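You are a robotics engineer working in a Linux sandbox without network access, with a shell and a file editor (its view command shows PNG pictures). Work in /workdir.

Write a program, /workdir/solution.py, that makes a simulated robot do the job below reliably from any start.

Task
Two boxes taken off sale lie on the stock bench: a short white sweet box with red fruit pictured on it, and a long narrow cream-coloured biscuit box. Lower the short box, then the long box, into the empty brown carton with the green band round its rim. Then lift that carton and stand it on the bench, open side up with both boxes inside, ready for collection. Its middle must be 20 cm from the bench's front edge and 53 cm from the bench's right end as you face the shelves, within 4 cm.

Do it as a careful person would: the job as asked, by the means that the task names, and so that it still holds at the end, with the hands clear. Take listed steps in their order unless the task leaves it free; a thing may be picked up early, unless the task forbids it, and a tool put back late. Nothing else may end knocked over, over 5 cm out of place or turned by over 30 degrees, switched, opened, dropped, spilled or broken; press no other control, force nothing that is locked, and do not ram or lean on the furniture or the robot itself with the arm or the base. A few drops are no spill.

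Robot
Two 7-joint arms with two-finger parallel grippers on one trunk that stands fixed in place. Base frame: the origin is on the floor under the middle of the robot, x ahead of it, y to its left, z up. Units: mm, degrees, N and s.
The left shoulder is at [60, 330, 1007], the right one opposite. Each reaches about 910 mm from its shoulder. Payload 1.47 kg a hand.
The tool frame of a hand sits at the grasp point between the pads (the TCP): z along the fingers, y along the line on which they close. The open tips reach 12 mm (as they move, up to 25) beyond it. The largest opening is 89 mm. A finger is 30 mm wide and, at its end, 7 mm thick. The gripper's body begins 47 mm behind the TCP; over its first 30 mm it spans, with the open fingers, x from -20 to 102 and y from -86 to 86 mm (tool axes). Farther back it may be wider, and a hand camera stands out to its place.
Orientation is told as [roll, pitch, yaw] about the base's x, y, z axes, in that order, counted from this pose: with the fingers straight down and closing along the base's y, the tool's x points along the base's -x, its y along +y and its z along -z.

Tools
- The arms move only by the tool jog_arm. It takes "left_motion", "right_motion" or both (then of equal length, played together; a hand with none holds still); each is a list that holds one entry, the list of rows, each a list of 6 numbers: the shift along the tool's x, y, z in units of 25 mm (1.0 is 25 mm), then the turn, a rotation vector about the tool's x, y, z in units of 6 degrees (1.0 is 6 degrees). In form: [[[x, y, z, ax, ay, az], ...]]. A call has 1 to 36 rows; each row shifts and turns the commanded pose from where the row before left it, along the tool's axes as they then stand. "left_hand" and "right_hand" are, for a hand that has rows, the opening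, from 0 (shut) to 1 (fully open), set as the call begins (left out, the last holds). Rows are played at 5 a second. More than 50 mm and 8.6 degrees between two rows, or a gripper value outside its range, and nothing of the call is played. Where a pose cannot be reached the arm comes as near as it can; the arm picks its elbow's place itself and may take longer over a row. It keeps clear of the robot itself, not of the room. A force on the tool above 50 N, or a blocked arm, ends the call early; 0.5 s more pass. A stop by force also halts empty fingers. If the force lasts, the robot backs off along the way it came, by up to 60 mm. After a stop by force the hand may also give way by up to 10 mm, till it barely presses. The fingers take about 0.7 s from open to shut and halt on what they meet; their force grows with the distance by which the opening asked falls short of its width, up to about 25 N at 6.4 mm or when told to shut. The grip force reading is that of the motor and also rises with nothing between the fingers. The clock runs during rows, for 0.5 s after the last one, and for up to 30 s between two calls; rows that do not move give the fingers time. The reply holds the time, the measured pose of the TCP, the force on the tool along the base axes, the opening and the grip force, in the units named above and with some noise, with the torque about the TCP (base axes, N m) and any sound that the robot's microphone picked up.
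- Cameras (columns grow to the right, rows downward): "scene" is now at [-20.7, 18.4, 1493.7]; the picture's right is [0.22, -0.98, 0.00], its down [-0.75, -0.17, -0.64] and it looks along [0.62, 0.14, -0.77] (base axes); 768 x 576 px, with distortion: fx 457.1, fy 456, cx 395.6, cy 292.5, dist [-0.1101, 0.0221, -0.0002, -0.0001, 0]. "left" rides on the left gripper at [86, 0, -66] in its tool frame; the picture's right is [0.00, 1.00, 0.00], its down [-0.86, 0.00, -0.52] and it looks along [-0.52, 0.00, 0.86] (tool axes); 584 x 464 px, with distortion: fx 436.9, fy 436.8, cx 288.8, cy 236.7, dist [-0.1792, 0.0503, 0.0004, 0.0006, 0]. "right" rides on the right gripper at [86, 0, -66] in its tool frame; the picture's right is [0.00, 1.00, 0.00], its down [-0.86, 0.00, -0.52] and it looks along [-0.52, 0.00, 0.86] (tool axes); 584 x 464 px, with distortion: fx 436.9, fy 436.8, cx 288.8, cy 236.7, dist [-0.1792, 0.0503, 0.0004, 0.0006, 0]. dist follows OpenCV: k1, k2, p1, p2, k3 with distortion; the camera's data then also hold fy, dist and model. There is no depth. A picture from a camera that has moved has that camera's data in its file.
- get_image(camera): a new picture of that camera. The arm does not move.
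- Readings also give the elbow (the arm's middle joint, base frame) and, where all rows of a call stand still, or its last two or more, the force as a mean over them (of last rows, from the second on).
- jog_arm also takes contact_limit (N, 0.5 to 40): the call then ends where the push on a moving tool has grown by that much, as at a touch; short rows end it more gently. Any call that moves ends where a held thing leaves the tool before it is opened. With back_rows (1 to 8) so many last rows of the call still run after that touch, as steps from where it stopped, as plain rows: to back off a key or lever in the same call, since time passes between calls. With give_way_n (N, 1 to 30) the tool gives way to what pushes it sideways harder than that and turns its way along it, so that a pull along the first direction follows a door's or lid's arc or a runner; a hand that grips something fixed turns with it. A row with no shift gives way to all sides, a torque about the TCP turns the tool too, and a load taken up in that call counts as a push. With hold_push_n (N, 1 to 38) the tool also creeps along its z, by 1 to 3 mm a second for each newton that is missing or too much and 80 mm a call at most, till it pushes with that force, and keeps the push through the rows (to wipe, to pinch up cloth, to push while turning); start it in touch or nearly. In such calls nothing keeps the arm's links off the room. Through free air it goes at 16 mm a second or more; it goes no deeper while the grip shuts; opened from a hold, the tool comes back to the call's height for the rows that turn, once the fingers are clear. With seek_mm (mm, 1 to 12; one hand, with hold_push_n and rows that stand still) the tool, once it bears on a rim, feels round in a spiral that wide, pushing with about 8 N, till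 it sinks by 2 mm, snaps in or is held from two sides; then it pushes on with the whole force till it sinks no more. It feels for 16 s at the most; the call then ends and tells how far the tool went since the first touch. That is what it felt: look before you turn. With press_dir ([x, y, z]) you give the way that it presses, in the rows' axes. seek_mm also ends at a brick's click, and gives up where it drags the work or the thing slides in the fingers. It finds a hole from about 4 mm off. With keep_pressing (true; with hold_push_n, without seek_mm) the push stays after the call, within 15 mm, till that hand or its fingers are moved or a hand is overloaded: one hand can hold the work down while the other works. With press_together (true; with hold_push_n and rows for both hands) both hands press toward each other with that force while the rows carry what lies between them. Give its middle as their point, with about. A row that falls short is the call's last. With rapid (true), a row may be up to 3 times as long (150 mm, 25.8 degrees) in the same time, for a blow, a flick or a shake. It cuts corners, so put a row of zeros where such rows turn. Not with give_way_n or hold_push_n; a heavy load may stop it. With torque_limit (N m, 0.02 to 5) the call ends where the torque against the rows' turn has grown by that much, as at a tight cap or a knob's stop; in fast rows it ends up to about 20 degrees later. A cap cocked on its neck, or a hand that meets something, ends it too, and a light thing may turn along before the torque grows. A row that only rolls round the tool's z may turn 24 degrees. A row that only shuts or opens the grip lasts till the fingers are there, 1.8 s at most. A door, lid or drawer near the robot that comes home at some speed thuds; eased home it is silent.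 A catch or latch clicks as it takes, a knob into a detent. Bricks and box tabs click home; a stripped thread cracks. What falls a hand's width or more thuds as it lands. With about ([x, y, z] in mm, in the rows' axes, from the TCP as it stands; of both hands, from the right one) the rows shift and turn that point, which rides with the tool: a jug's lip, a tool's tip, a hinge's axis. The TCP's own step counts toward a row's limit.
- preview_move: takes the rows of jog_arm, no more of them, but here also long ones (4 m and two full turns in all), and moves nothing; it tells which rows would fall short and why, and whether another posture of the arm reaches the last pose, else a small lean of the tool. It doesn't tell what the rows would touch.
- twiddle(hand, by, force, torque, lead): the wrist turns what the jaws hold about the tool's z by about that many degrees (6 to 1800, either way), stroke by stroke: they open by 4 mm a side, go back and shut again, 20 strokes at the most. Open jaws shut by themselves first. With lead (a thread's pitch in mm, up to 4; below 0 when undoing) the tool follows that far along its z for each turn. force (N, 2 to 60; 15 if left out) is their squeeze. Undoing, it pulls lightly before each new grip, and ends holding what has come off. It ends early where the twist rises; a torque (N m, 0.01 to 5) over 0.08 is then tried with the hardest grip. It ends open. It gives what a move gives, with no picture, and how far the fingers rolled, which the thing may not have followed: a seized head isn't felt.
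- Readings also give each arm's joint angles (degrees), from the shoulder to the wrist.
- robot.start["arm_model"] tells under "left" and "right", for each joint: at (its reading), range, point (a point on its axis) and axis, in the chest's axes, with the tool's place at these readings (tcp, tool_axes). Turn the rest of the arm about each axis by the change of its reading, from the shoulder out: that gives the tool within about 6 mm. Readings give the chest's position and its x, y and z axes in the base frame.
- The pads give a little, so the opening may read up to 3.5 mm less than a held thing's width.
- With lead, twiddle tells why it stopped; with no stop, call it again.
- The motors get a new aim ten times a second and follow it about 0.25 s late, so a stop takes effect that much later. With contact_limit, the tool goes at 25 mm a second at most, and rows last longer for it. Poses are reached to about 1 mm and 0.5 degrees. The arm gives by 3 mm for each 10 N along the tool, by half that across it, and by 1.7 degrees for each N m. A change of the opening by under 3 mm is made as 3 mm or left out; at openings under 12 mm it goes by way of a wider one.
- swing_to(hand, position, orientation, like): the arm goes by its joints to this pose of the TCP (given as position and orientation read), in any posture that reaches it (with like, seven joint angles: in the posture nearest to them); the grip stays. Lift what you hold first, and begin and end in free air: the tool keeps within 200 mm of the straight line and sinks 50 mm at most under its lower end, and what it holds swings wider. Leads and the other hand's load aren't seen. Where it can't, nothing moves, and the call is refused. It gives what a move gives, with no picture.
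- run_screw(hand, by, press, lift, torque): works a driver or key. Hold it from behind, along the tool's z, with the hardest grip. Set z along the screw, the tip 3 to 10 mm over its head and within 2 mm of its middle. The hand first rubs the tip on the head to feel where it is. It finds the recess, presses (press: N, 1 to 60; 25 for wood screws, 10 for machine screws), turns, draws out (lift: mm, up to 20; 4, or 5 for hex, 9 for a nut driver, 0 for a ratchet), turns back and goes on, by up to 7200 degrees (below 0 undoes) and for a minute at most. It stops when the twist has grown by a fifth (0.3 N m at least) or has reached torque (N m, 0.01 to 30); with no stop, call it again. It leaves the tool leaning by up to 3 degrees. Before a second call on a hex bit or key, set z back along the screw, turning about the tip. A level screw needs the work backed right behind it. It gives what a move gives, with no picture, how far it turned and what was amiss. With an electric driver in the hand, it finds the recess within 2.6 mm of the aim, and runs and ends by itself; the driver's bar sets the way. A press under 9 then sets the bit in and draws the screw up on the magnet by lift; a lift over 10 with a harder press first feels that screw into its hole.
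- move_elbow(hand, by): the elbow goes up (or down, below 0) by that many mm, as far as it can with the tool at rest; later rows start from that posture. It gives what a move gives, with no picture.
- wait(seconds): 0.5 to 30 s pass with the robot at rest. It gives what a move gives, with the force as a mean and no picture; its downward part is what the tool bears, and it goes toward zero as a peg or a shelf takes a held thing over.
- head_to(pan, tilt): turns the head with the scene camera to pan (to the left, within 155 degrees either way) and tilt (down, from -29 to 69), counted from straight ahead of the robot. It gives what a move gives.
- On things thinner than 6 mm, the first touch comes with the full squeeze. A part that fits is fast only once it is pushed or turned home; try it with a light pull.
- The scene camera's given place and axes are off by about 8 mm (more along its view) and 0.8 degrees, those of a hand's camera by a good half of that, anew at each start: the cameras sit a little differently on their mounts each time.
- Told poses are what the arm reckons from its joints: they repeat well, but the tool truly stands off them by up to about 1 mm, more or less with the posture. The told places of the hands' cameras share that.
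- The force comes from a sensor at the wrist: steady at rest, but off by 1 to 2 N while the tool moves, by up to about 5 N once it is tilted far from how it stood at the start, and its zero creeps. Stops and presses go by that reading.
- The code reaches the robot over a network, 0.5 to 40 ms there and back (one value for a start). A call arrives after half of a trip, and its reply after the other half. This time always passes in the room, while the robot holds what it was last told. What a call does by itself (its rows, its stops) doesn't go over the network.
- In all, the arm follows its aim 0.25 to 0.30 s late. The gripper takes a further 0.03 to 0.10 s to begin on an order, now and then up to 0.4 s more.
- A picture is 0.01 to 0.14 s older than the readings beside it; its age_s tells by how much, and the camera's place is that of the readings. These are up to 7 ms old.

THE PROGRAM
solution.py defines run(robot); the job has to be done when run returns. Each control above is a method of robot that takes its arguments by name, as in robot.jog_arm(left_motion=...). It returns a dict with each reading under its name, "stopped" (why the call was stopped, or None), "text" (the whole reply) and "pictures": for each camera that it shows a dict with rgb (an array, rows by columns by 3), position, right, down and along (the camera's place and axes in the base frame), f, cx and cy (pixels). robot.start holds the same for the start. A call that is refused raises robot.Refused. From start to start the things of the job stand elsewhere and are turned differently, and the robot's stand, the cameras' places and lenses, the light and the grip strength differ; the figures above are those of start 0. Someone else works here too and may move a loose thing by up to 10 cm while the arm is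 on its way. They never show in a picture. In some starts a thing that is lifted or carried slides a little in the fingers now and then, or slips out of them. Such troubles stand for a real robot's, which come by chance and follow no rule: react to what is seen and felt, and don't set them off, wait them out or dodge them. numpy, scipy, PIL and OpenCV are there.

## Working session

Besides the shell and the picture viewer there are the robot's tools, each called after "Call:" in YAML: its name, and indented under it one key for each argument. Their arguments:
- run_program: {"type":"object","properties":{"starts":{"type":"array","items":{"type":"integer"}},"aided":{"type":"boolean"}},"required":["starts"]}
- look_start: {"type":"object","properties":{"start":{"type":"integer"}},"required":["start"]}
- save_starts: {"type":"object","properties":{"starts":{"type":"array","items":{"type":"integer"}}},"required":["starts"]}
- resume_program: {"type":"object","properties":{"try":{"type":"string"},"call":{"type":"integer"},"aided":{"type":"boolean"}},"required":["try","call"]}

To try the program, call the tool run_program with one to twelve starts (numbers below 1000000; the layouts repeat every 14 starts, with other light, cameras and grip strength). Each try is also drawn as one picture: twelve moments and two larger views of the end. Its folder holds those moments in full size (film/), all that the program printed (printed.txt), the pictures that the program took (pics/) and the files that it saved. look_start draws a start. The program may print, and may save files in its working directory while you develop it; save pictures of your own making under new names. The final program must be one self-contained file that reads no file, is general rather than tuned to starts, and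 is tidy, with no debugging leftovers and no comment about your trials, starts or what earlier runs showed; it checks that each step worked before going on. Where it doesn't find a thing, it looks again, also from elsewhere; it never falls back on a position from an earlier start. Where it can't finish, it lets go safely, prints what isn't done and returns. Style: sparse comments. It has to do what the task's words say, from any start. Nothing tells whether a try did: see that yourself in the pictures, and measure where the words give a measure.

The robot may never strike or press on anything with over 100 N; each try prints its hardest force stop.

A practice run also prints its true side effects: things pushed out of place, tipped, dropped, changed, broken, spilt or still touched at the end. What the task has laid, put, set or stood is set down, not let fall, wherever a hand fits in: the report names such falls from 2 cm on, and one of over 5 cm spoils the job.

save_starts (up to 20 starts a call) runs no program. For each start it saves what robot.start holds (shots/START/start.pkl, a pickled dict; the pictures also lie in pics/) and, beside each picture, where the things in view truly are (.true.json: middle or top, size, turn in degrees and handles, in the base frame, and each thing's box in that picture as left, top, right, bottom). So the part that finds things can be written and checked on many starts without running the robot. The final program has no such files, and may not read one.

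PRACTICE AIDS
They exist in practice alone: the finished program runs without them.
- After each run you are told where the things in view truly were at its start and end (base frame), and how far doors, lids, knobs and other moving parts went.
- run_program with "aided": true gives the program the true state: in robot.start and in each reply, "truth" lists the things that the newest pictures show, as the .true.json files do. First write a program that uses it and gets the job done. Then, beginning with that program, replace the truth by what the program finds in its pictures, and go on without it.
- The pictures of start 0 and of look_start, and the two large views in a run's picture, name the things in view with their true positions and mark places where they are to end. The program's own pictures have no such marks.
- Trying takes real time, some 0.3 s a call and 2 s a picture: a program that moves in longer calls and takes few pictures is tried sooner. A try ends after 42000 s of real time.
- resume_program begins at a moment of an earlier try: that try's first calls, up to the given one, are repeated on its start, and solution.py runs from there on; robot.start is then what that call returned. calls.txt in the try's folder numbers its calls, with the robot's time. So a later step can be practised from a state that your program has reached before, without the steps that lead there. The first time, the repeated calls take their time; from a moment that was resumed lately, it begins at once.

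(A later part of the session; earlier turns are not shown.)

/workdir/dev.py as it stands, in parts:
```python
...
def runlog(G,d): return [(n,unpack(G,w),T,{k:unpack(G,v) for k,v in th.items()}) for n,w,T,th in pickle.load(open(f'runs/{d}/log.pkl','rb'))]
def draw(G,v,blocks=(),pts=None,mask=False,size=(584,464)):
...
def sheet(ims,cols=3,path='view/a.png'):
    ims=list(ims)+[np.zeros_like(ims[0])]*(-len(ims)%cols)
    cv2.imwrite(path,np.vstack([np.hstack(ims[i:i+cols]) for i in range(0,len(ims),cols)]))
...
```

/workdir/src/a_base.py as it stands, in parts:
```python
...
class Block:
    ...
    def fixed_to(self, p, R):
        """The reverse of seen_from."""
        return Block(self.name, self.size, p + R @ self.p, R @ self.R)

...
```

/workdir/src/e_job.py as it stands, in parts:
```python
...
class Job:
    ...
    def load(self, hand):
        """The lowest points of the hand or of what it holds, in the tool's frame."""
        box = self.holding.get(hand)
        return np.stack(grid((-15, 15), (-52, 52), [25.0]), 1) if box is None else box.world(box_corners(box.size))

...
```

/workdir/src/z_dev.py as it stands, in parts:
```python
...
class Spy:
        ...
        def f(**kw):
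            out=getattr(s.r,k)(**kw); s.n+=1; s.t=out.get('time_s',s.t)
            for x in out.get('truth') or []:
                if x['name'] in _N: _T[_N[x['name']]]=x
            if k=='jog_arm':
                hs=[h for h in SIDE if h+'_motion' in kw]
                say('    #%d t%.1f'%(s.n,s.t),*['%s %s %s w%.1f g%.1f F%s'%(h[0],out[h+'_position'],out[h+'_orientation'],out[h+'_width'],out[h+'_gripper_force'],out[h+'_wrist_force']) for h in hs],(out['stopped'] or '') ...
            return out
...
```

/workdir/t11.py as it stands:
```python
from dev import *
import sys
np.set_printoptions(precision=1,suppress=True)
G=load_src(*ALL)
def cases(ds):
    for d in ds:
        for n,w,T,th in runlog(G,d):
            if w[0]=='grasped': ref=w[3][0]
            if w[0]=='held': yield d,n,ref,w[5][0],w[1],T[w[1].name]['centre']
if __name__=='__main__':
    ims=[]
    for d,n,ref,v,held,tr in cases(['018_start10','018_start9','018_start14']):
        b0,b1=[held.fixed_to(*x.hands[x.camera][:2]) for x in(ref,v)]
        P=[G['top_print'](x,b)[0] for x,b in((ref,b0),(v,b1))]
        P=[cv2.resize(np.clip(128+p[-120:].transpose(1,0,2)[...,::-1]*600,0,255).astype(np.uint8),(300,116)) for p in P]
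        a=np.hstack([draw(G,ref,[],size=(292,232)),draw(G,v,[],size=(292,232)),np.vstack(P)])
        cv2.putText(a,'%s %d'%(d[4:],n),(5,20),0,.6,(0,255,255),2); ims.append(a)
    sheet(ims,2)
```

Call:
run_program:
  starts: [15,16,17,18,19,20,21,22,23,24,25,27]
  aided: true

```text
start 15: the program ran to its end; ended at 291 s after 157 calls; force stops 0; side effects: none; picture: runs/019_start15/film.png
truly, at the start (base frame, mm): haw sweet box middle [633.0, -165.0, 805.0], turned -60.0 degrees; green-banded carton middle [610.0, 92.0, 900.0], turned -107.0 degrees; cream biscuit box middle [452.0, 470.0, 803.0], turned -105.0 degrees; stock bench top [767.0, 0.0, 780.0], turned -90.0 degrees
truly, at the end (base frame, mm): haw sweet box middle [564.0, -142.0, 810.0]; green-banded carton middle [610.0, -154.0, 900.0], turned -107.0 degrees; cream biscuit box middle [651.0, -164.0, 808.0]; stock bench top [767.0, 0.0, 780.0], turned -90.0 degrees; front flap of the carton of toast middle [799.0, -525.0, 1086.0], turned to 9.0 degrees (shut -90.0, open 60.0)
truly, parts that move: front flap of the carton of toast turns from -90 (shut) to 60 (open) degrees: 9 at the start, 9 to 9 on the way, 9 at the end; left flap of the carton of toast turns from -90 (shut) to 60 (open) degrees: 5 at the start, 5 to 5 on the way, 5 at the end; surface spray trigger turns from 0 (shut) to 20 (open) degrees: -0 at the start, -0 to -0 on the way, -0 at the end; right bench cupboard door turns from 0 (shut) to 108 (open) degrees: 0 at the start, 0 to 0 on the way, 0 at the end; print key slides from 0 (shut) to 4 (open) mm: -0 at the start, -0 to -0 on the way, -0 at the end; top drawer slides from 0 (shut) to 475 (open) mm: 0 at the start, 0 to 0 on the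 way, 0 at the end; printer power switch slides from 0 (shut) to 14 (open) mm: 14 at the start, 14 to 14 on the way, 14 at the end; left bench cupboard door turns from 0 (shut) to 108 (open) degrees: 0 at the start, 0 to 0 on the way, 0 at the end
Done: both boxes lie in the carton, and it stands ready for collection.

start 16: the program ran to its end; ended at 226 s after 123 calls; force stops 0; side effects: none; picture: runs/019_start16/film.png
truly, at the start (base frame, mm): haw sweet box middle [635.0, -315.0, 805.0], turned 23.0 degrees; green-banded carton middle [620.0, -5.0, 900.0], turned -89.0 degrees; cream biscuit box middle [721.0, 300.0, 803.0], turned -2.0 degrees
truly, at the end (base frame, mm): haw sweet box middle [604.0, -197.0, 810.0]; green-banded carton middle [659.0, -202.0, 900.0], turned -89.0 degrees; cream biscuit box middle [701.0, -202.0, 808.0]; stock bench top [817.0, -50.0, 780.0], turned -90.0 degrees
truly, parts that move: front flap of the carton of toast turns from -90 (shut) to 60 (open) degrees: 9 at the start, 9 to 9 on the way, 9 at the end; left flap of the carton of toast turns from -90 (shut) to 60 (open) degrees: 5 at the start, 5 to 5 on the way, 5 at the end; right bench cupboard door turns from 0 (shut) to 108 (open) degrees: 0 at the start, 0 to 0 on the way, 0 at the end; left bench cupboard door turns from 0 (shut) to 108 (open) degrees: 0 at the start, 0 to 0 on the way, 0 at the end; surface spray trigger turns from 0 (shut) to 20 (open) degrees: -0 at the start, -0 to -0 on the way, -0 at the end; print key slides from 0 (shut) to 4 (open) mm: -0 at the start, -0 to -0 on the way, -0 at the end; printer power switch slides from 0 (shut) to 14 (open) mm: 14 at the start, 14 to 14 on the way, 14 at the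 end; printer lid turns from 0 (shut) to 105 (open) degrees: -0 at the start, -0 to -0 on the way, -0 at the end
Done: both boxes lie in the carton, and it stands ready for collection.

start 17: the program ran to its end; ended at 343 s after 190 calls; force stops 0; side effects: none; picture: runs/019_start17/film.png
truly, at the start (base frame, mm): haw sweet box middle [698.0, -406.0, 805.0], turned 79.0 degrees; green-banded carton middle [556.0, 91.0, 900.0], turned 93.0 degrees; cream biscuit box middle [571.0, 365.0, 803.0], turned -162.0 degrees
truly, at the end (base frame, mm): haw sweet box middle [556.0, -158.0, 810.0]; green-banded carton middle [609.0, -149.0, 900.0], turned 94.0 degrees; cream biscuit box middle [654.0, -148.0, 808.0]; stock bench top [768.0, 0.0, 780.0], turned -90.0 degrees; front flap of the carton of toast middle [804.0, -525.0, 1087.0], turned to 5.1 degrees (shut -90.0, open 60.0)
truly, parts that move: front flap of the carton of toast turns from -90 (shut) to 60 (open) degrees: 9 at the start, 5.1 to 9 on the way, 5.1 at the end; left flap of the carton of toast turns from -90 (shut) to 60 (open) degrees: 5 at the start, 5 to 5 on the way, 5 at the end; right flap of the carton of toast turns from -90 (shut) to 60 (open) degrees: 7 at the start, 7 to 7 on the way, 7 at the end; back flap of the carton of toast turns from -90 (shut) to 60 (open) degrees: 1 at the start, 1 to 1 on the way, 1 at the end; right bench cupboard door turns from 0 (shut) to 108 (open) degrees: 0 at the start, 0 to 0 on the way, 0 at the end; left bench cupboard door turns from 0 (shut) to 108 (open) degrees: 0 at the start, 0 to 0 on the way, 0 at the end; print key slides from 0 (shut) to 4 (open) mm: -0 at the start, -0 to -0 on the way, -0 at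 the end; top drawer slides from 0 (shut) to 475 (open) mm: 0 at the start, 0 to 0 on the way, 0 at the end
Looking again: something was in the way
Looking again: the biscuit box has been moved
Done: both boxes lie in the carton, and it stands ready for collection.

start 18: the program ran to its end; ended at 318 s after 164 calls; force stops 0; side effects: none; picture: runs/019_start18/film.png
truly, at the start (base frame, mm): haw sweet box middle [738.0, -215.0, 805.0], turned -127.0 degrees; green-banded carton middle [458.0, 29.0, 900.0], turned -3.0 degrees; cream biscuit box middle [405.0, 397.0, 803.0], turned -87.0 degrees
truly, at the end (base frame, mm): haw sweet box middle [582.0, -160.0, 810.0]; green-banded carton middle [562.0, -201.0, 900.0], turned -2.0 degrees; cream biscuit box middle [562.0, -257.0, 808.0]; stock bench top [717.0, -50.0, 780.0], turned -90.0 degrees; front flap of the carton of toast middle [749.0, -575.0, 1086.0], turned to 9.0 degrees (shut -90.0, open 60.0); surface spray trigger middle [648.0, 610.0, 1005.0], turned to -0.0 degrees (shut 0.0, open 20.0)
truly, parts that move: surface spray trigger turns from 0 (shut) to 20 (open) degrees: -0 at the start, -0 to -0 on the way, -0 at the end; left flap of the carton of toast turns from -90 (shut) to 60 (open) degrees: 5 at the start, 5 to 5 on the way, 5 at the end; front flap of the carton of toast turns from -90 (shut) to 60 (open) degrees: 9 at the start, 9 to 9 on the way, 9 at the end; print key slides from 0 (shut) to 4 (open) mm: -0 at the start, -0 to -0 on the way, -0 at the end; top drawer slides from 0 (shut) to 475 (open) mm: 0 at the start, 0 to 0 on the way, 0 at the end; left bench cupboard door turns from 0 (shut) to 108 (open) degrees: 0 at the start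, 0 to 0 on the way, 0 at the end; printer power switch slides from 0 (shut) to 14 (open) mm: 14 at the start, 14 to 14 on the way, 14 at the end; printer lid turns from 0 (shut) to 105 (open) degrees: -0 at the start, -0 to -0 on the way, -0 at the end
Looking again: the sweet box has been moved
Done: both boxes lie in the carton, and it stands ready for collection.

start 19: the program ran to its end; ended at 84 s after 50 calls; force stops 0; side effects: none; picture: runs/019_start19/film.png
truly, at the start (base frame, mm): haw sweet box middle [756.0, -274.0, 805.0], turned -92.0 degrees; green-banded carton middle [562.0, -29.0, 900.0], turned 64.0 degrees; cream biscuit box middle [487.0, 327.0, 803.0], turned 35.0 degrees
truly, at the end (base frame, mm): haw sweet box middle [756.0, -274.0, 805.0], turned -92.0 degrees; green-banded carton middle [562.0, -29.0, 900.0], turned 64.0 degrees; cream biscuit box middle [487.0, 327.0, 803.0], turned 35.0 degrees; stock bench top [767.0, -100.0, 780.0], turned -90.0 degrees; surface spray trigger middle [698.0, 560.0, 1005.0], turned to -0.0 degrees (shut 0.0, open 20.0)
truly, parts that move: surface spray trigger turns from 0 (shut) to 20 (open) degrees: -0 at the start, -0 to -0 on the way, -0 at the end; front flap of the carton of toast turns from -90 (shut) to 60 (open) degrees: 9 at the start, 9 to 9 on the way, 9 at the end; left flap of the carton of toast turns from -90 (shut) to 60 (open) degrees: 5 at the start, 5 to 5 on the way, 5 at the end; printer power switch slides from 0 (shut) to 14 (open) mm: 14 at the start, 14 to 14 on the way, 14 at the end; print key slides from 0 (shut) to 4 (open) mm: -0 at the start, -0 to -0 on the way, -0 at the end; printer lid turns from 0 (shut) to 105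 (open) degrees: -0 at the start, -0 to -0 on the way, -0 at the end
Not done (the bench is nowhere to be seen): the sweet box is not in the carton; the biscuit box is not in the carton; the carton does not stand at its place

start 20: the program ran to its end; ended at 230 s after 122 calls; force stops 0; side effects: none; picture: runs/019_start20/film.png
truly, at the start (base frame, mm): haw sweet box middle [752.0, -226.0, 805.0], turned -100.0 degrees; green-banded carton middle [628.0, 90.0, 900.0], turned 101.0 degrees; cream biscuit box middle [555.0, 411.0, 803.0], turned -118.0 degrees; stock bench top [767.0, 0.0, 780.0], turned -90.0 degrees
truly, at the end (base frame, mm): haw sweet box middle [559.0, -165.0, 810.0]; green-banded carton middle [609.0, -150.0, 900.0], turned 101.0 degrees; cream biscuit box middle [651.0, -140.0, 808.0]; stock bench top [767.0, 0.0, 780.0], turned -90.0 degrees; front flap of the carton of toast middle [799.0, -525.0, 1086.0], turned to 9.0 degrees (shut -90.0, open 60.0)
truly, parts that move: front flap of the carton of toast turns from -90 (shut) to 60 (open) degrees: 9 at the start, 9 to 9 on the way, 9 at the end; left flap of the carton of toast turns from -90 (shut) to 60 (open) degrees: 5 at the start, 5 to 5 on the way, 5 at the end; print key slides from 0 (shut) to 4 (open) mm: -0 at the start, -0 to -0 on the way, -0 at the end; top drawer slides from 0 (shut) to 475 (open) mm: 0 at the start, 0 to 0 on the way, 0 at the end; left bench cupboard door turns from 0 (shut) to 108 (open) degrees: 0 at the start, 0 to 0 on the way, 0 at the end; surface spray trigger turns from 0 (shut) to 20 (open) degrees: -0 at the start, -0 to -0 on the way, -0 at the end; printer power switch slides from 0 (shut) to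 14 (open) mm: 14 at the start, 14 to 14 on the way, 14 at the end; printer lid turns from 0 (shut) to 105 (open) degrees: -0 at the start, -0 to -0 on the way, -0 at the end
Done: both boxes lie in the carton, and it stands ready for collection.

start 21: the program ran to its end; ended at 228 s after 121 calls; force stops 0; side effects: none; picture: runs/019_start21/film.png
truly, at the start (base frame, mm): haw sweet box middle [624.0, -404.0, 805.0], turned -23.0 degrees; green-banded carton middle [618.0, -14.0, 900.0], turned 90.0 degrees; cream biscuit box middle [644.0, 251.0, 803.0], turned 149.0 degrees; stock bench top [767.0, -50.0, 780.0], turned -90.0 degrees
truly, at the end (base frame, mm): haw sweet box middle [557.0, -207.0, 810.0]; green-banded carton middle [609.0, -200.0, 900.0], turned 91.0 degrees; cream biscuit box middle [651.0, -199.0, 808.0]; stock bench top [767.0, -50.0, 780.0], turned -90.0 degrees; surface spray trigger middle [698.0, 610.0, 1005.0], turned to -0.0 degrees (shut 0.0, open 20.0); front flap of the carton of toast middle [799.0, -575.0, 1086.0], turned to 9.0 degrees (shut -90.0, open 60.0)
truly, parts that move: front flap of the carton of toast turns from -90 (shut) to 60 (open) degrees: 9 at the start, 9 to 9 on the way, 9 at the end; surface spray trigger turns from 0 (shut) to 20 (open) degrees: -0 at the start, -0 to -0 on the way, -0 at the end; left flap of the carton of toast turns from -90 (shut) to 60 (open) degrees: 5 at the start, 5 to 5 on the way, 5 at the end; right bench cupboard door turns from 0 (shut) to 108 (open) degrees: 0 at the start, 0 to 0 on the way, 0 at the end; left bench cupboard door turns from 0 (shut) to 108 (open) degrees: 0 at the start, 0 to 0 on the way, 0 at the end; print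 key slides from 0 (shut) to 4 (open) mm: -0 at the start, -0 to -0 on the way, -0 at the end; printer power switch slides from 0 (shut) to 14 (open) mm: 14 at the start, 14 to 14 on the way, 14 at the end; printer lid turns from 0 (shut) to 105 (open) degrees: -0 at the start, -0 to -0 on the way, -0 at the end
Done: both boxes lie in the carton, and it stands ready for collection.

start 22: the program ran to its end; ended at 287 s after 156 calls; force stops 0; side effects: none; picture: runs/019_start22/film.png
truly, at the start (base frame, mm): haw sweet box middle [505.0, -379.0, 805.0], turned 136.0 degrees; green-banded carton middle [550.0, -10.0, 900.0], turned 65.0 degrees; cream biscuit box middle [605.0, 269.0, 803.0], turned 1.0 degrees; stock bench top [718.0, 0.0, 780.0], turned -90.0 degrees
truly, at the end (base frame, mm): haw sweet box middle [515.0, -153.0, 810.0]; green-banded carton middle [560.0, -151.0, 900.0], turned 66.0 degrees; cream biscuit box middle [604.0, -171.0, 808.0]; stock bench top [718.0, 0.0, 780.0], turned -90.0 degrees; front flap of the carton of toast middle [749.0, -525.0, 1086.0], turned to 9.0 degrees (shut -90.0, open 60.0); surface spray trigger middle [648.0, 660.0, 1005.0], turned to -0.0 degrees (shut 0.0, open 20.0)
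truly, parts that move: front flap of the carton of toast turns from -90 (shut) to 60 (open) degrees: 9 at the start, 9 to 9 on the way, 9 at the end; left flap of the carton of toast turns from -90 (shut) to 60 (open) degrees: 5 at the start, 5 to 5 on the way, 5 at the end; surface spray trigger turns from 0 (shut) to 20 (open) degrees: -0 at the start, -0 to -0 on the way, -0 at the end; right bench cupboard door turns from 0 (shut) to 108 (open) degrees: 0 at the start, 0 to 0 on the way, 0 at the end; left bench cupboard door turns from 0 (shut) to 108 (open) degrees: 0 at the start, 0 to 0 on the way, 0 at the end; print key slides from 0 (shut) to 4 (open) mm: -0 at the start, -0 to -0 on the way, -0 at the end; printer power switch slides from 0 (shut) to 14 (open) mm: 14 at the start, 14 to 14 on the way, 14 at the end; printer lid turns from 0 (shut) to 105 (open) degrees: -0 at the start, -0 to -0 on the way, -0 at the end
Looking again: the sweet box has been moved
Done: both boxes lie in the carton, and it stands ready for collection.

start 23: the program ran to its end; ended at 270 s after 145 calls; force stops 0; side effects: none; picture: runs/019_start23/film.png
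truly, at the start (base frame, mm): haw sweet box middle [517.0, -416.0, 805.0], turned 179.0 degrees; green-banded carton middle [589.0, -94.0, 900.0], turned 153.0 degrees; cream biscuit box middle [499.0, 211.0, 803.0], turned -158.0 degrees; stock bench top [767.0, -100.0, 780.0], turned -90.0 degrees
truly, at the end (base frame, mm): haw sweet box middle [628.0, -207.0, 810.0]; green-banded carton middle [611.0, -251.0, 900.0], turned 153.0 degrees; cream biscuit box middle [590.0, -292.0, 808.0]; stock bench top [767.0, -100.0, 780.0], turned -90.0 degrees; surface spray trigger middle [698.0, 560.0, 1005.0], turned to -0.0 degrees (shut 0.0, open 20.0)
truly, parts that move: surface spray trigger turns from 0 (shut) to 20 (open) degrees: -0 at the start, -0 to -0 on the way, -0 at the end; front flap of the carton of toast turns from -90 (shut) to 60 (open) degrees: 9 at the start, 9 to 9 on the way, 9 at the end; left flap of the carton of toast turns from -90 (shut) to 60 (open) degrees: 5 at the start, 5 to 5 on the way, 5 at the end; right bench cupboard door turns from 0 (shut) to 108 (open) degrees: 0 at the start, 0 to 0 on the way, 0 at the end; print key slides from 0 (shut) to 4 (open) mm: -0 at the start, -0 to -0 on the way, -0 at the end; left bench cupboard door turns from 0 (shut) to 108 (open) degrees: 0 at the start, 0 to 0 on the way, 0 at the end; top drawer slides from 0 (shut) to 475 (open) mm: 0 at the start, 0 to 0 on the way, 0 at the end; printer power switch slides from 0 (shut) to 14 (open) mm: 14 at the start, 14 to 14 on the way, 14 at the end
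Done: both boxes lie in the carton, and it stands ready for collection.

start 24: the program ran to its end; ended at 330 s after 180 calls; force stops 0; side effects: none; picture: runs/019_start24/film.png
truly, at the start (base frame, mm): haw sweet box middle [708.0, -330.0, 805.0], turned 102.0 degrees; green-banded carton middle [663.0, -132.0, 900.0], turned -91.0 degrees; cream biscuit box middle [504.0, 345.0, 803.0], turned 175.0 degrees; stock bench top [767.0, -50.0, 780.0], turned -90.0 degrees
truly, at the end (base frame, mm): haw sweet box middle [549.0, -214.0, 810.0]; green-banded carton middle [608.0, -201.0, 900.0], turned -92.0 degrees; cream biscuit box middle [650.0, -204.0, 808.0]; stock bench top [767.0, -50.0, 780.0], turned -90.0 degrees; surface spray trigger middle [698.0, 610.0, 1005.0], turned to -0.0 degrees (shut 0.0, open 20.0); front flap of the carton of toast middle [799.0, -575.0, 1086.0], turned to 9.0 degrees (shut -90.0, open 60.0)
truly, parts that move: front flap of the carton of toast turns from -90 (shut) to 60 (open) degrees: 9 at the start, 9 to 9 on the way, 9 at the end; surface spray trigger turns from 0 (shut) to 20 (open) degrees: -0 at the start, -0 to -0 on the way, -0 at the end; left flap of the carton of toast turns from -90 (shut) to 60 (open) degrees: 5 at the start, 5 to 5 on the way, 5 at the end; right bench cupboard door turns from 0 (shut) to 108 (open) degrees: 0 at the start, 0 to 0 on the way, 0 at the end; left bench cupboard door turns from 0 (shut) to 108 (open) degrees: 0 at the start, 0 to 0 on the way, 0 at the end; print key slides from 0 (shut) to 4 (open) mm: -0 at the start, -0 to -0 on the way, -0 at the end; printer power switch slides from 0 (shut) to 14 (open) mm: 14 at the start,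 14 to 14 on the way, 14 at the end; printer lid turns from 0 (shut) to 105 (open) degrees: -0 at the start, -0 to -0 on the way, -0 at the end
Looking again: the biscuit box needs a better grip
Done: both boxes lie in the carton, and it stands ready for collection.

start 25: the program ran to its end; ended at 226 s after 123 calls; force stops 0; side effects: none; picture: runs/019_start25/film.png
truly, at the start (base frame, mm): haw sweet box middle [664.0, -370.0, 805.0], turned 10.0 degrees; green-banded carton middle [612.0, 1.0, 900.0], turned 103.0 degrees; cream biscuit box middle [775.0, 326.0, 803.0], turned 24.0 degrees
truly, at the end (base frame, mm): haw sweet box middle [609.0, -166.0, 810.0]; green-banded carton middle [658.0, -150.0, 900.0], turned 103.0 degrees; cream biscuit box middle [700.0, -144.0, 808.0]; stock bench top [817.0, 0.0, 780.0], turned -90.0 degrees
truly, parts that move: front flap of the carton of toast turns from -90 (shut) to 60 (open) degrees: 9 at the start, 9 to 9 on the way, 9 at the end; left flap of the carton of toast turns from -90 (shut) to 60 (open) degrees: 5 at the start, 5 to 5 on the way, 5 at the end; right bench cupboard door turns from 0 (shut) to 108 (open) degrees: 0 at the start, 0 to 0 on the way, 0 at the end; left bench cupboard door turns from 0 (shut) to 108 (open) degrees: 0 at the start, 0 to 0 on the way, 0 at the end; surface spray trigger turns from 0 (shut) to 20 (open) degrees: -0 at the start, -0 to -0 on the way, -0 at the end; print key slides from 0 (shut) to 4 (open) mm: -0 at the start, -0 to -0 on the way, -0 at the end; printer lid turns from 0 (shut) to 105 (open) degrees: -0 at the start, -0 to -0 on the way, -0 at the end; printer power switch slides from 0 (shut) to 14 (open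) mm: 14 at the start, 14 to 14 on the way, 14 at the end
Done: both boxes lie in the carton, and it stands ready for collection.

start 27: the program ran to its end; ended at 306 s after 158 calls; force stops 0; side effects: none; picture: runs/019_start27/film.png
truly, at the start (base frame, mm): haw sweet box middle [570.0, -454.0, 805.0], turned 13.0 degrees; green-banded carton middle [615.0, 29.0, 900.0], turned -174.0 degrees; cream biscuit box middle [525.0, 417.0, 803.0], turned 138.0 degrees; stock bench top [768.0, -50.0, 780.0], turned -90.0 degrees
truly, at the end (base frame, mm): haw sweet box middle [619.0, -158.0, 810.0]; green-banded carton middle [610.0, -201.0, 900.0], turned -174.0 degrees; cream biscuit box middle [614.0, -250.0, 808.0]; stock bench top [768.0, -50.0, 780.0], turned -90.0 degrees; surface spray trigger middle [698.0, 610.0, 1005.0], turned to -0.0 degrees (shut 0.0, open 20.0); front flap of the carton of toast middle [799.0, -575.0, 1086.0], turned to 9.0 degrees (shut -90.0, open 60.0)
truly, parts that move: front flap of the carton of toast turns from -90 (shut) to 60 (open) degrees: 9 at the start, 9 to 9 on the way, 9 at the end; surface spray trigger turns from 0 (shut) to 20 (open) degrees: -0 at the start, -0 to -0 on the way, -0 at the end; left flap of the carton of toast turns from -90 (shut) to 60 (open) degrees: 5 at the start, 5 to 5 on the way, 5 at the end; right bench cupboard door turns from 0 (shut) to 108 (open) degrees: 0 at the start, 0 to 0 on the way, 0 at the end; print key slides from 0 (shut) to 4 (open) mm: -0 at the start, -0 to -0 on the way, -0 at the end; top drawer slides from 0 (shut) to 475 (open) mm: 0 at the start, 0 to 0 on the way, 0 at the end; printer power switch slides from 0 (shut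) to 14 (open) mm: 14 at the start, 14 to 14 on the way, 14 at the end; printer lid turns from 0 (shut) to 105 (open) degrees: -0 at the start, -0 to -0 on the way, -0 at the end
Looking again: something was in the way
Done: both boxes lie in the carton, and it stands ready for collection.
```

```bash
cd /workdir && cat > tr.sh <<'EOF'
for d in "$@"; do echo "== $d"; grep -E "^(held|down|spot|mishap|inside)|stopped|left the|thud|sound" runs/$d/trace.txt | sed -e 's/the force on the tool.*//; s/ nan tilt None//; s/np.float64//g' | cut -c1-150; done
EOF
grep -h "^find bench" runs/019*/trace.txt runs/018*/trace.txt| cut -c1-80; grep find runs/019_start19/trace.txt; for s in 17 27; do grep -B7 -A3 "in the way" runs/019_start$s/trace.txt | cut -c1-190; done; sh tr.sh 019_start15 019_start23 019_start18 019_start27
```

```text
find bench q0.56 [770.5  14.6 780. ] 0.0  views 7
find bench q0.54 [770.4  18.  780. ] 0.0  views 9
find bench q0.54 [770.2  18.  780. ] 0.0  views 11
find bench q0.56 [770.1  17.4 780. ] 0.0  views 13
find bench q0.56 [770.4  16.8 780. ] 0.0  views 15
find bench q0.57 [770.5  16.8 780. ] 0.0  views 17
find bench q0.59 [770.4  16.6 780. ] 0.0  views 19
find bench q0.69 [819.4 -31.6 780. ] -0.0  views 7
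find bench q0.63 [770.5  22.  780. ] 0.1  views 7
find bench q0.64 [770.3  21.9 780. ] 0.1  views 7
find bench q0.64 [770.4  21.8 780. ] 0.1  views 7
find bench q0.57 [720.  -30.4 780. ] 0.0  views 7
find bench q0.60 [719.9 -29.7 780. ] 0.0  views 9
find bench q0.56 [720.1 -30.5 780. ] 0.0  views 7
find bench q0.56 [768.7 -76.4 780. ] 0.1  views 7
find bench q0.56 [768.7 -77.3 780. ] 0.1  views 9
find bench q0.55 [768.5 -77.7 780. ] 0.1  views 11
find bench q0.57 [767.8 -77.  780. ] 0.0  views 13
find bench q0.57 [767.4 -77.6 780. ] -0.0  views 15
find bench q0.57 [767.1 -77.8 780. ] -0.0  views 17
find bench q0.58 [766.8 -77.5 780. ] -0.1  views 19
find bench q0.68 [769.7  20.3 780. ] -0.1  views 7
find bench q0.71 [769.5 -30.5 780. ] 0.0  views 7
find bench q0.62 [720.3  19.8 780. ] -0.0  views 7
find bench q0.63 [720.1  19.8 780. ] -0.0  views 7
find bench q0.55 [770.7 -80.4 780. ] 0.1  views 7
find bench q0.55 [770.6 -79.5 780. ] 0.1  views 9
find bench q0.54 [770.7 -78.3 780. ] 0.1  views 11
find bench q0.57 [770.7 -79.2 780. ] 0.1  views 13
find bench q0.59 [770.7 -79.7 780. ] 0.1  views 15
find bench q0.68 [769.5 -29.1 780. ] 0.1  views 7
find bench q0.69 [769.5 -29.  780. ] 0.1  views 7
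find bench q0.69 [819.8  21.5 780. ] 0.0  views 7
find bench q0.69 [769.6 -30.2 780. ] 0.0  views 7
find bench q0.64 [769.7 -30.4 780. ] 0.1  views 7
find bench q0.61 [770.8 -30.3 780. ] -0.1  views 7
find bench q0.63 [770.5 -30.5 780. ] -0.1  views 7
find bench q0.68 [769.6 -31.7 780. ] -0.0  views 7
find bench q0.65 [769.4 -32.1 780. ] -0.1  views 7
find bench q0.65 [769.5 -31.9 780. ] -0.1  views 7
find bench q0.69 [769.1 -80.8 780. ] -0.1  views 7
find carton q0.80 [560.4 -28.2 900. ] 153.9 err [-1.6  0.8  0. ] -0.1 tilt 0 views 7
find bench q0.56 [768.7 -76.4 780. ] 0.1  views 7
find bench q0.56 [768.7 -77.3 780. ] 0.1  views 9
find bench q0.55 [768.5 -77.7 780. ] 0.1  views 11
find bench q0.57 [767.8 -77.  780. ] 0.0  views 13
find bench q0.57 [767.4 -77.6 780. ] -0.0  views 15
find bench q0.57 [767.1 -77.8 780. ] -0.0  views 17
find bench q0.58 [766.8 -77.5 780. ] -0.1  views 19
clutter 653
plan left inf 62.6 103.9 [np.float64(0.0), np.float64(0.0)] 74.0
plan right 11.8 58.9 103.9 [np.float64(8.0), np.float64(0.0)] 76.5
    #27 t41.2 r [700.2, -404.0, 1130.2] [7.2, 10.4, 170.1] w76.0 g0.0 F[0.4, -0.2, 0.2] 
    #28 t51.3 r [699.6, -402.6, 892.5] [7.0, 7.9, 170.0] w76.0 g0.1 F[0.2, -0.1, -0.1] 
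find sweet box q0.71 [ 697.4 -405.8  805. ] 169.0 err [-0.6  0.2  0. ] -0.0 tilt 0 views 2
    #32 t55.4 r [699.8, -403.8, 849.1] [6.8, 7.9, 170.5] w76.0 g1.2 F[-0.1, 0.0, 2.1] stopped in row 3 (right hand): the force on the tool changed by as much 
mishap something was in the way
    #33 t56.8 l [460.1, 370.0, 1260.4] [-0.2, -11.9, -75.1] w88.7 g0.0 F[0.2, 0.9, 0.1] r [699.7, -403.3, 849.3] [6.9, 7.9, 170.5] w76.0 g0.1 F[0.1, -0.3, 2.0] 
    #34 t59.7 r [699.1, -403.3, 1090.3] [7.0, 8.0, 170.5] w76.0 g0.0 F[0.5, 0.1, 0.1] 
    #35 t63.1 l [460.3, 369.9, 1260.3] [-0.2, -11.9, -75.1] w88.7 g0.0 F[0.4, 1.1, -0.1] r [460.7, -370.0, 1259.4] [0.1, -12.2, 75.0] w88.7 g0.1 F[0.5, 0.2, -0.3] 
clutter 393
plan left inf 49.8 94.2 [np.float64(0.0), np.float64(0.0)] 74.0
plan right 0.8 49.9 94.2 [np.float64(0.0), np.float64(0.0)] 74.0
    #27 t41.3 r [571.5, -454.4, 1124.7] [0.1, -0.2, -77.4] w73.8 g0.1 F[-0.1, 0.5, 0.5] 
    #28 t51.1 r [569.2, -454.6, 891.7] [-0.1, -0.2, -77.4] w73.8 g0.1 F[0.2, 0.1, -0.1] 
find sweet box q0.69 [ 568.7 -452.4  805. ] 102.6 err [-1.3  1.6  0. ] -0.4 tilt 0 views 2
    #32 t55.3 r [571.0, -453.8, 843.3] [0.0, 0.3, -77.5] w73.8 g0.7 F[-0.1, 0.1, 0.7] stopped in row 3 (right hand): the force on the tool changed by as much 
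mishap something was in the way
    #33 t56.6 l [460.5, 370.4, 1260.8] [0.0, -11.6, -75.1] w88.9 g0.0 F[-0.2, 0.1, -0.1] r [571.1, -453.9, 843.5] [0.0, 0.3, -77.5] w73.8 g0.6 F[-0.1, -0.1, 0.6] 
    #34 t59.7 r [570.7, -454.1, 1083.2] [0.1, 0.4, -77.5] w73.8 g0.1 F[0.2, 0.2, 0.1] 
    #35 t66.4 l [460.6, 370.5, 1260.7] [0.0, -11.8, -75.0] w88.9 g0.1 F[0.7, 0.2, -0.1] r [460.6, -369.3, 1259.8] [-0.2, -11.6, 75.0] w88.9 g0.1 F[0.4, 0.0, -0.4] 
== 019_start15
held [-1.7  0.  11.9] -> [-1.4 -0.  12.3] [ 0.   0.2 -0. ] q0.86 err [-0.3 -0.4  0.9]
spot 49.2 [ 48.  -0. -90.] 90.0
held [-1.7  0.  11.9] -> [-0.5 -0.  12. ] [0.  0.1 0. ] q0.75 err [ 0.  -0.2  0.7]
spot 49.3 [ 48.  -0. -90.] 90.0
    #82 t155.7 r [565.2, 104.9, 822.6] [0.1, 7.9, 73.6] w47.2 g4.5 F[-0.4, 0.3, -0.5] stopped in row 4 (right hand): 
down 0.6 [0.4 0.4 0.6]
inside sweet box [156.  57.  50.] [564.3 101.7 810. ] 73.6 err [-0.7 -1.3  0. ]
held [-1.4  0.   9.9] -> [-1.8 -0.  12.6] [-0.  -0.9 -0. ] q0.81 err [-0.7 -2.9 -0.1]
spot 34.5 [-42.   0. -92.] -90.0
held [-1.4  0.   9.9] -> [-1.7 -0.  13.4] [0.  0.3 0. ] q0.82 err [-1.  -2.8  0.6]
spot 34.5 [-42.   0. -92.] -90.0
    #124 t237.2 l [651.1, 78.2, 822.2] [0.1, 7.6, -106.2] w50.8 g4.4 F[-0.7, 0.0, 0.1] stopped in row 4 (left hand): 
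down 0.7 [ 0.7 -0.6  0.7]
inside biscuit box [225.  57.  46.] [651.7  78.1 808. ] 73.4 err [-0.3 -2.9  0. ]
    #148 t277.6 l [646.1, -31.8, 1003.1] [-0.1, 20.1, 163.6] w9.6 g19.3 F[-1.2, -1.4, -3.1] r [573.2, -277.3, 999.6] [-0.2, 0.2, 163.5] w8.8 g19.6 F[1
    #150 t280.7 r [574.4, -277.2, 1000.2] [0.7, 0.1, 163.7] w8.8 g20.0 F[1.0, 0.4, -1.3] stopped in row 4 (right hand): 
down [(0.7999999999999545), (7.400000000000091)]
== 019_start23
held [ 0.  0. 12.] -> [ 1.  -0.  11.5] [ 0.  -0.1  0. ] q0.88 err [0.4 1.  0.6]
spot 54.5 [ 48.   6. -90.] -90.0
held [ 0.  0. 12.] -> [ 1.7 -0.  11.4] [ 0.  -0.1  0. ] q0.82 err [0.6 1.4 3. ]
spot 54.6 [ 48.   6. -90.] -90.0
    #72 t132.2 r [604.2, -46.9, 823.4] [0.0, 0.1, 153.7] w46.5 g5.6 F[-0.3, -0.4, -0.2] stopped in row 4 (right hand): 
down 2.0 [-0.3  0.4  2. ]
inside sweet box [ 61.  157.1  50. ] [603.6 -48.2 810. ] 64.9 err [-2.4  1.8  0. ]
held [10. -0. 10.] -> [10.3 -0.  10.9] [ 0.  -0.2  0. ] q0.85 err [-0.9 -0.   1. ]
spot 42.7 [-48.  -0. -92.] -90.0
held [10. -0. 10.] -> [ 9.8 -0.  10.9] [0.  0.2 0. ] q0.66 err [ 0.2 -0.7  1.5]
spot 40.1 [-48.  -0. -92.] -90.0
    #114 t216.7 l [560.3, -130.7, 819.6] [0.1, -0.5, 152.8] w50.4 g4.0 F[-0.1, 0.2, -0.5] stopped in row 4 (left hand): 
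down 0.6 [ 0.7 -0.6  0.6]
inside biscuit box [ 62.6 226.7  46. ] [ 567.4 -135.   808. ] 64.5 err [-0.6 -0.   0. ]
down [(0.1999999999999318), (0.0)]
== 019_start18
mishap the sweet box has been moved
held [ 0.  0. 12.] -> [ 0.5 -0.  11.4] [0.  0.9 0. ] q0.78 err [-1.1  1.3  0.6]
spot 43.7 [ 42. -18. -90.] 90.0
held [ 0.  0. 12.] -> [-0.4  0.  11.5] [0.  0.4 0. ] q0.79 err [-0.1  0.7  1.4]
spot 43.7 [ 42. -18. -90.] 90.0
    #89 t173.6 r [476.6, 70.3, 822.1] [-0.2, -0.5, -2.8] w46.3 g6.0 F[-0.7, -0.2, 0.5] stopped in row 4 (right hand): 
down 0.6 [-0.5  0.1  0.6]
inside sweet box [ 60.9 157.2  50. ] [478.2  69.3 810. ] 86.1 err [ 0.2 -0.7  0. ]
held [-1.4  0.   9.9] -> [-1.6  0.  10.5] [-0. -0. -0.] q0.81 err [-0.3 -0.9  0.8]
spot 47.0 [-48.   0. -92.] 90.0
held [-1.4  0.   9.9] -> [ 2.2 -0.  19.9] [-0.  10.9  0. ] q0.65 err [-5.5 -0.4 -7.7]
spot 68.1 [-54.   0. -92.] 90.0
    #133 t265.2 l [456.2, -25.4, 828.8] [-0.1, -2.8, -2.5] w49.7 g4.3 F[0.2, 0.7, -0.8] stopped in row 4 (left hand): 
down 0.8 [-0.   0.4  0.8]
inside biscuit box [ 62.7 230.2  46. ] [455.8 -27.8 808. ] 84.9 err [-2.2 -0.8  0. ]
    #157 t308.3 l [567.0, -52.7, 994.8] [0.2, 5.2, 177.6] w9.1 g27.8 F[0.4, -0.4, -2.0] r [554.7, -347.3, 993.6] [0.0, 0.1, 177.5] w9.9 g28.4 F[-0.6, 
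down [(0.39999999999997726), (0.0)]
== 019_start27
    #32 t55.3 r [571.0, -453.8, 843.3] [0.0, 0.3, -77.5] w73.8 g0.7 F[-0.1, 0.1, 0.7] stopped in row 3 (right hand): 
mishap something was in the way
held [ 0.  0. 12.] -> [ 0.2 -0.  11.9] [ 0.  -0.5  0. ] q0.90 err [ 0.6 -0.5  0.6]
spot 48.5 [ 42. -12. -90.] 90.0
held [ 0.  0. 12.] -> [ 2.  -0.  11.8] [0.  0.3 0. ] q0.85 err [-1.3 -0.2  0.5]
spot 48.4 [ 42. -12. -90.] 90.0
    #83 t158.5 r [624.2, 72.1, 822.5] [0.1, -0.4, 6.2] w46.5 g4.8 F[-0.1, 0.4, -0.8] stopped in row 4 (right hand): 
down 0.7 [-0.  -0.4  0.7]
inside sweet box [156.  60.  50.] [623.8  70.2 810. ] 6.0 err [ 0.8 -1.8  0. ]
held [-1.4  0.   9.9] -> [-1.3 -0.  11.4] [ 0.  -0.6 -0. ] q0.84 err [0.2 0.  0.8]
spot 51.8 [-48.  -0. -92.] 90.0
held [-1.4  0.   9.9] -> [-1.7 -0.  12.2] [-0.  -0.7 -0. ] q0.62 err [1.4 0.2 0.1]
spot 51.9 [-48.  -0. -92.] 90.0
    #127 t253.9 l [619.7, -20.3, 819.7] [0.2, 8.7, 5.7] w46.5 g6.9 F[-0.2, 0.3, -0.1] stopped in row 4 (left hand): 
down -0.7 [ 0.1 -0.4 -0.7]
inside biscuit box [226.2  62.4  46. ] [618.3 -20.4 808. ] 2.8 err [ 0.3 -0.4  0. ]
    #151 t296.6 l [595.2, -54.0, 998.1] [0.2, 15.2, -174.2] w10.1 g22.3 F[0.9, -0.5, -2.3] r [625.9, -347.7, 993.6] [-0.2, 0.2, -174.2] w9.4 g22.0 F[-
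down [(0.5), (0.3000000000000682)]
```

```bash
cd /workdir && sed -n '/mishap something/,/^down/p' runs/019_start17/trace.txt | cut -c1-150 | tail -28; grep -A8 "spot 47.0" runs/019_start18/trace.txt | cut -c1-150; cat > t14.py <<'EOF'
from t11 import *
ims=[]
for d,n,ref,v,held,tr in list(cases(['019_start18']))[-1:]:
    h,q=G['fit_held'](ref,v,held)
    ims+=[draw(G,ref,[held.fixed_to(*ref.tool)]),draw(G,v,[held.fixed_to(*v.tool),h.fixed_to(*v.tool)])]
    L=runlog(G,d); w=[w for m,w,T,th in L if w[0]=='find' and m>n][0]
    ims+=[draw(G,w[4][2],[held.fixed_to(*v.tool),h.fixed_to(*v.tool)])]
L=runlog(G,'019_start17')
for n,w,T,th in L:
    if w[0]=='clutter' and n<70: c=w
    if w[0]=='find' and w[1]=='sweet box' and len(w[4])==2: f=w
ims+=[draw(G,c[2][0],[],pts=c[1]),draw(G,f[4][0],[f[2]],pts=c[1]),draw(G,f[4][1],[f[2]],pts=c[1],mask=True)]
sheet(ims)
EOF
python3 t14.py
```

```text
find bench q0.64 [770.3  21.9 780. ] 0.1  views 7
find sweet box q0.82 [ 686.6 -333.9  805. ] 166.4 err [0.6 1.1 0. ] nan tilt None views 7
find biscuit box q0.81 [570.3 365.7 803. ] 18.1 err [-0.7  0.7  0. ] 0.1 tilt 0 views 7
    #50 t89.2 r [621.9, -333.3, 1297.0] [0.0, 33.7, 179.7] w88.7 g0.0 F[0.1, 0.1, 0.2] 
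    #53 t91.6 r [550.9, -333.0, 1297.5] [-0.1, 33.9, 179.5] w88.7 g0.0 F[0.3, -0.1, 0.5] 
    #56 t94.6 r [597.1, -403.7, 1298.5] [0.5, 33.6, 179.9] w88.7 g0.0 F[0.4, -0.2, 0.0] 
find carton q0.79 [556.5  92.3 900. ] 3.7 err [0.5 1.3 0. ] 0.7 tilt 0 views 3
find sweet box q0.87 [ 687.  -334.2  805. ] 166.4 err [1.  0.8 0. ] nan tilt None views 5
clutter 1364
plan left inf 62.6 103.9 [np.float64(0.0), np.float64(0.0)] 74.0
plan right 2.1 58.9 103.9 [np.float64(8.0), np.float64(0.0)] 74.0
    #62 t103.3 r [686.6, -333.5, 1124.0] [-0.3, 8.0, 166.8] w74.1 g0.1 F[0.5, 0.0, 0.0] 
    #63 t113.2 r [687.9, -334.5, 891.8] [0.1, 8.3, 166.3] w74.1 g0.0 F[0.1, 0.1, 0.4] 
find sweet box q0.79 [ 685.7 -335.1  805. ] 166.0 err [-0.3 -0.1  0. ] nan tilt None views 2
    #67 t118.8 r [687.1, -334.5, 816.8] [0.2, 7.9, 166.3] w74.1 g0.0 F[0.5, 0.3, -0.1] 
    #68 t120.4 r [687.1, -334.7, 817.1] [0.2, 7.9, 166.3] w46.8 g6.8 F[-0.2, 0.0, 2.0] 
grasped 0 0
    #71 t124.7 r [687.4, -336.1, 1095.0] [0.2, 7.9, 166.3] w46.5 g5.6 F[0.0, 0.2, -0.3] 
held [-1.7  0.  11.9] -> [-1.8  0.  12. ] [0.  0.1 0. ] q0.87 err [ 0.4 -0.2  0.1] nan tilt None
spot 55.3 [-54.  -6. -90.] -90.0
    #74 t133.6 r [503.2, 82.9, 1101.3] [-2.7, 5.4, 93.3] w46.5 g5.9 F[0.7, -0.1, -1.4] 
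held [-1.7  0.  11.9] -> [-1.8  0.  12. ] [-0.   0.3 -0. ] q0.85 err [-0.4  0.6  0.4] nan tilt None
find carton q0.81 [556.2  92.4 900. ] 3.6 err [0.2 1.4 0. ] 0.6 tilt 0 views 3
spot 55.2 [-54.  -6. -90.] -90.0
    #81 t140.5 r [502.6, 82.9, 1099.2] [-3.2, 5.4, 93.4] w46.5 g5.9 F[0.1, -0.1, -0.8] 
    #82 t149.7 r [502.3, 83.6, 888.1] [-0.1, 7.3, 93.3] w46.5 g5.4 F[0.1, 0.2, -0.9] 
    #83 t153.3 r [502.5, 82.5, 822.7] [0.0, 7.7, 93.8] w45.9 g5.6 F[0.1, 0.2, -0.9] stopped in row 4 (right hand): the force on the tool changed by as
down 0.6 [-0.2 -0.3  0.6]
spot 47.0 [-48.   0. -92.] 90.0
    #122 t238.3 l [443.1, 83.7, 1110.9] [6.6, -2.0, 84.7] w49.9 g5.0 F[0.0, 0.6, -1.9] 
    #123 t242.1 l [455.6, -19.5, 1089.5] [0.2, 8.0, -2.5] w49.9 g4.4 F[0.0, 0.8, -2.3] 
held [-1.4  0.   9.9] -> [ 2.2 -0.  19.9] [-0.  10.9  0. ] q0.65 err [-5.5 -0.4 -7.7] nan tilt None
find carton q0.75 [457.3  28.2 900. ] 87.5 err [-0.7 -0.8  0. ] 0.5 tilt 0 views 3
spot 68.1 [-54.   0. -92.] 90.0
    #130 t251.6 l [455.8, -20.0, 1121.2] [0.1, 8.0, -2.4] w49.7 g4.4 F[-0.1, 0.4, -1.9] 
    #131 t252.7 l [455.9, -25.3, 1101.6] [0.3, -2.8, -2.7] w49.7 g4.8 F[0.0, 0.5, -1.8] 
    #132 t261.8 l [455.9, -26.6, 892.2] [-0.2, -2.8, -2.2] w49.7 g4.6 F[0.0, 0.4, -1.7] 
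```

View /workdir/view/a.png

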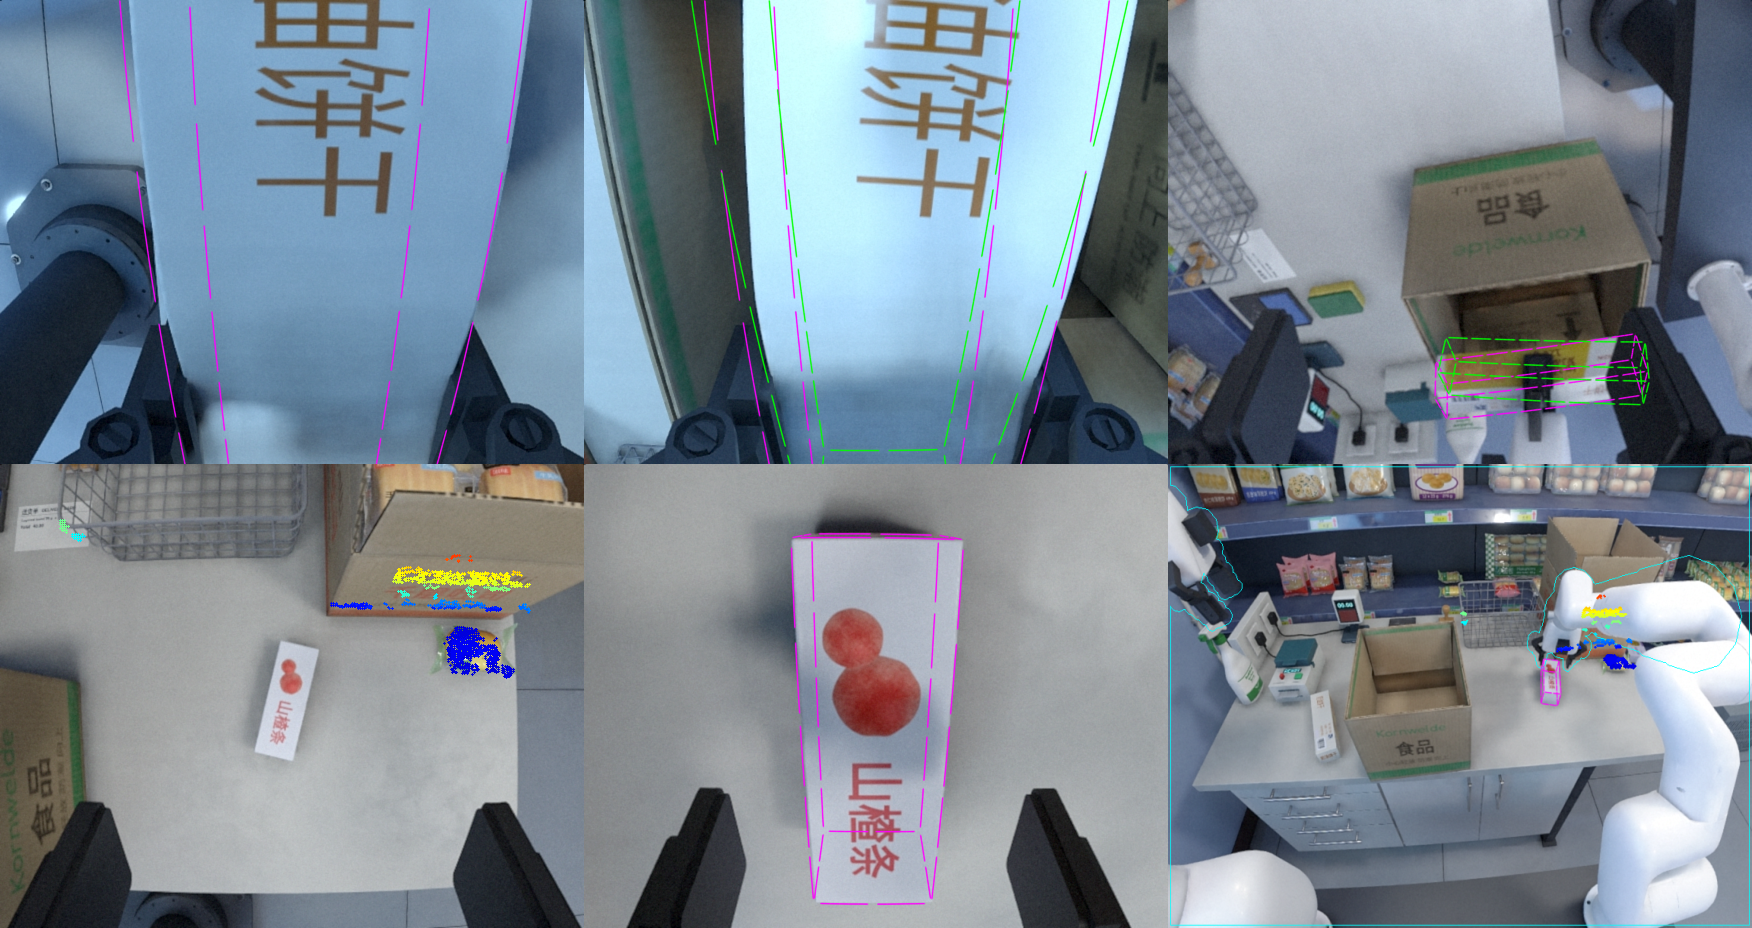

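```bash
cd /workdir && python3 - <<'EOF'
import json,glob
for f in glob.glob('shots/3/pics/*scene*.true.json')+glob.glob('shots/3/*.true.json'):
    d=json.load(open(f))
    for x in (d if isinstance(d,list) else d.get('things',d)): print({k:v for k,v in x.items() if k not in('box','pixels')})
    break
EOF
cat util.py; grep -h "toast" shots/*/pics/*.true.json | sort | uniq -c | head
```

```text
{'name': 'haw sweet box', 'centre': [698.0, -406.0, 805.0], 'size': [52.0, 150.0, 50.0], 'yaw': 79.0, 'tilt': 0, 'foot_top_z': [780.0, 830.0]}
{'name': 'green-banded carton', 'centre': [556.0, 91.0, 900.0], 'size': [266.0, 305.0, 240.0], 'yaw': 93.0, 'tilt': 0, 'foot_top_z': [780.0, 1020.0]}
{'name': 'cream biscuit box', 'centre': [571.0, 365.0, 803.0], 'size': [222.0, 56.0, 46.0], 'yaw': -162.0, 'tilt': 0, 'foot_top_z': [780.0, 826.0]}
import numpy as np, cv2, json, pickle
def proj(cam,P):
    P=np.asarray(P,float); d=P-np.asarray(cam['position'])
    z=d@np.asarray(cam['along']); x=d@np.asarray(cam['right'])/z; y=d@np.asarray(cam['down'])/z
    k1,k2,p1,p2,k3=cam['dist']; r2=x*x+y*y; s=1+k1*r2+k2*r2*r2+k3*r2**3
    xd=x*s+2*p1*x*y+p2*(r2+2*x*x); yd=y*s+p1*(r2+2*y*y)+2*p2*x*y
    return np.stack([cam['f']*xd+cam['cx'],cam['fy']*yd+cam['cy']],-1)
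def rays(cam,uv):
    K=np.array([[cam['f'],0,cam['cx']],[0,cam['fy'],cam['cy']],[0,0,1]])
    n=cv2.undistortPointsIter(np.asarray(uv,float).reshape(-1,1,2),K,np.asarray(cam['dist'],float),None,None,(3,30,1e-7)).reshape(-1,2)
    return n[:,:1]*np.asarray(cam['right'])+n[:,1:]*np.asarray(cam['down'])+np.asarray(cam['along'])
def onplane(cam,uv,z):
    r=rays(cam,uv); p=np.asarray(cam['position']); return p+r*((z-p[2])/r[:,2:3])
def ortho(cam,z,x0=300,x1=1200,y0=-850,y1=750,res=2):
    xs=np.arange(x1,x0,-res); ys=np.arange(y1,y0,-res)
    P=np.stack([*np.meshgrid(xs,ys,indexing='ij'),np.full((len(xs),len(ys)),z)],-1)
    uv=proj(cam,P).astype(np.float32)
    return cv2.remap(cam['rgb'],uv[...,0],uv[...,1],cv2.INTER_LINEAR)
def corners(t):
    c=np.array(t['centre']); s=np.array(t['size'])/2; a=np.radians(t['yaw'])
    R=np.array([[np.cos(a),-np.sin(a),0],[np.sin(a),np.cos(a),0],[0,0,1]])
    return np.array([c+R@(s*[i,j,k]) for k in(-1,1) for i,j in((-1,-1),(1,-1),(1,1),(-1,1))])
def drawbox(im,cam,C,col,S=1):
    for a,b in [(0,1),(1,2),(2,3),(3,0),(4,5),(5,6),(6,7),(7,4),(0,4),(1,5),(2,6),(3,7)]:
        t=np.linspace(0,1,12)[:,None]; uv=(proj(cam,C[a]*(1-t)+C[b]*t)+.5)*S-.5
        cv2.polylines(im,[np.round(uv*8).astype(np.int32)],False,col,1,cv2.LINE_AA,3)
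def truth(i):
    T={}
    for c in ['scene','left','right']:
        for t in json.load(open(f'shots/{i}/pics/000_{c}.true.json'))['things']: T[t['name']]=t
    return T
def start(i): return pickle.load(open(f'shots/{i}/start.pkl','rb'))
```

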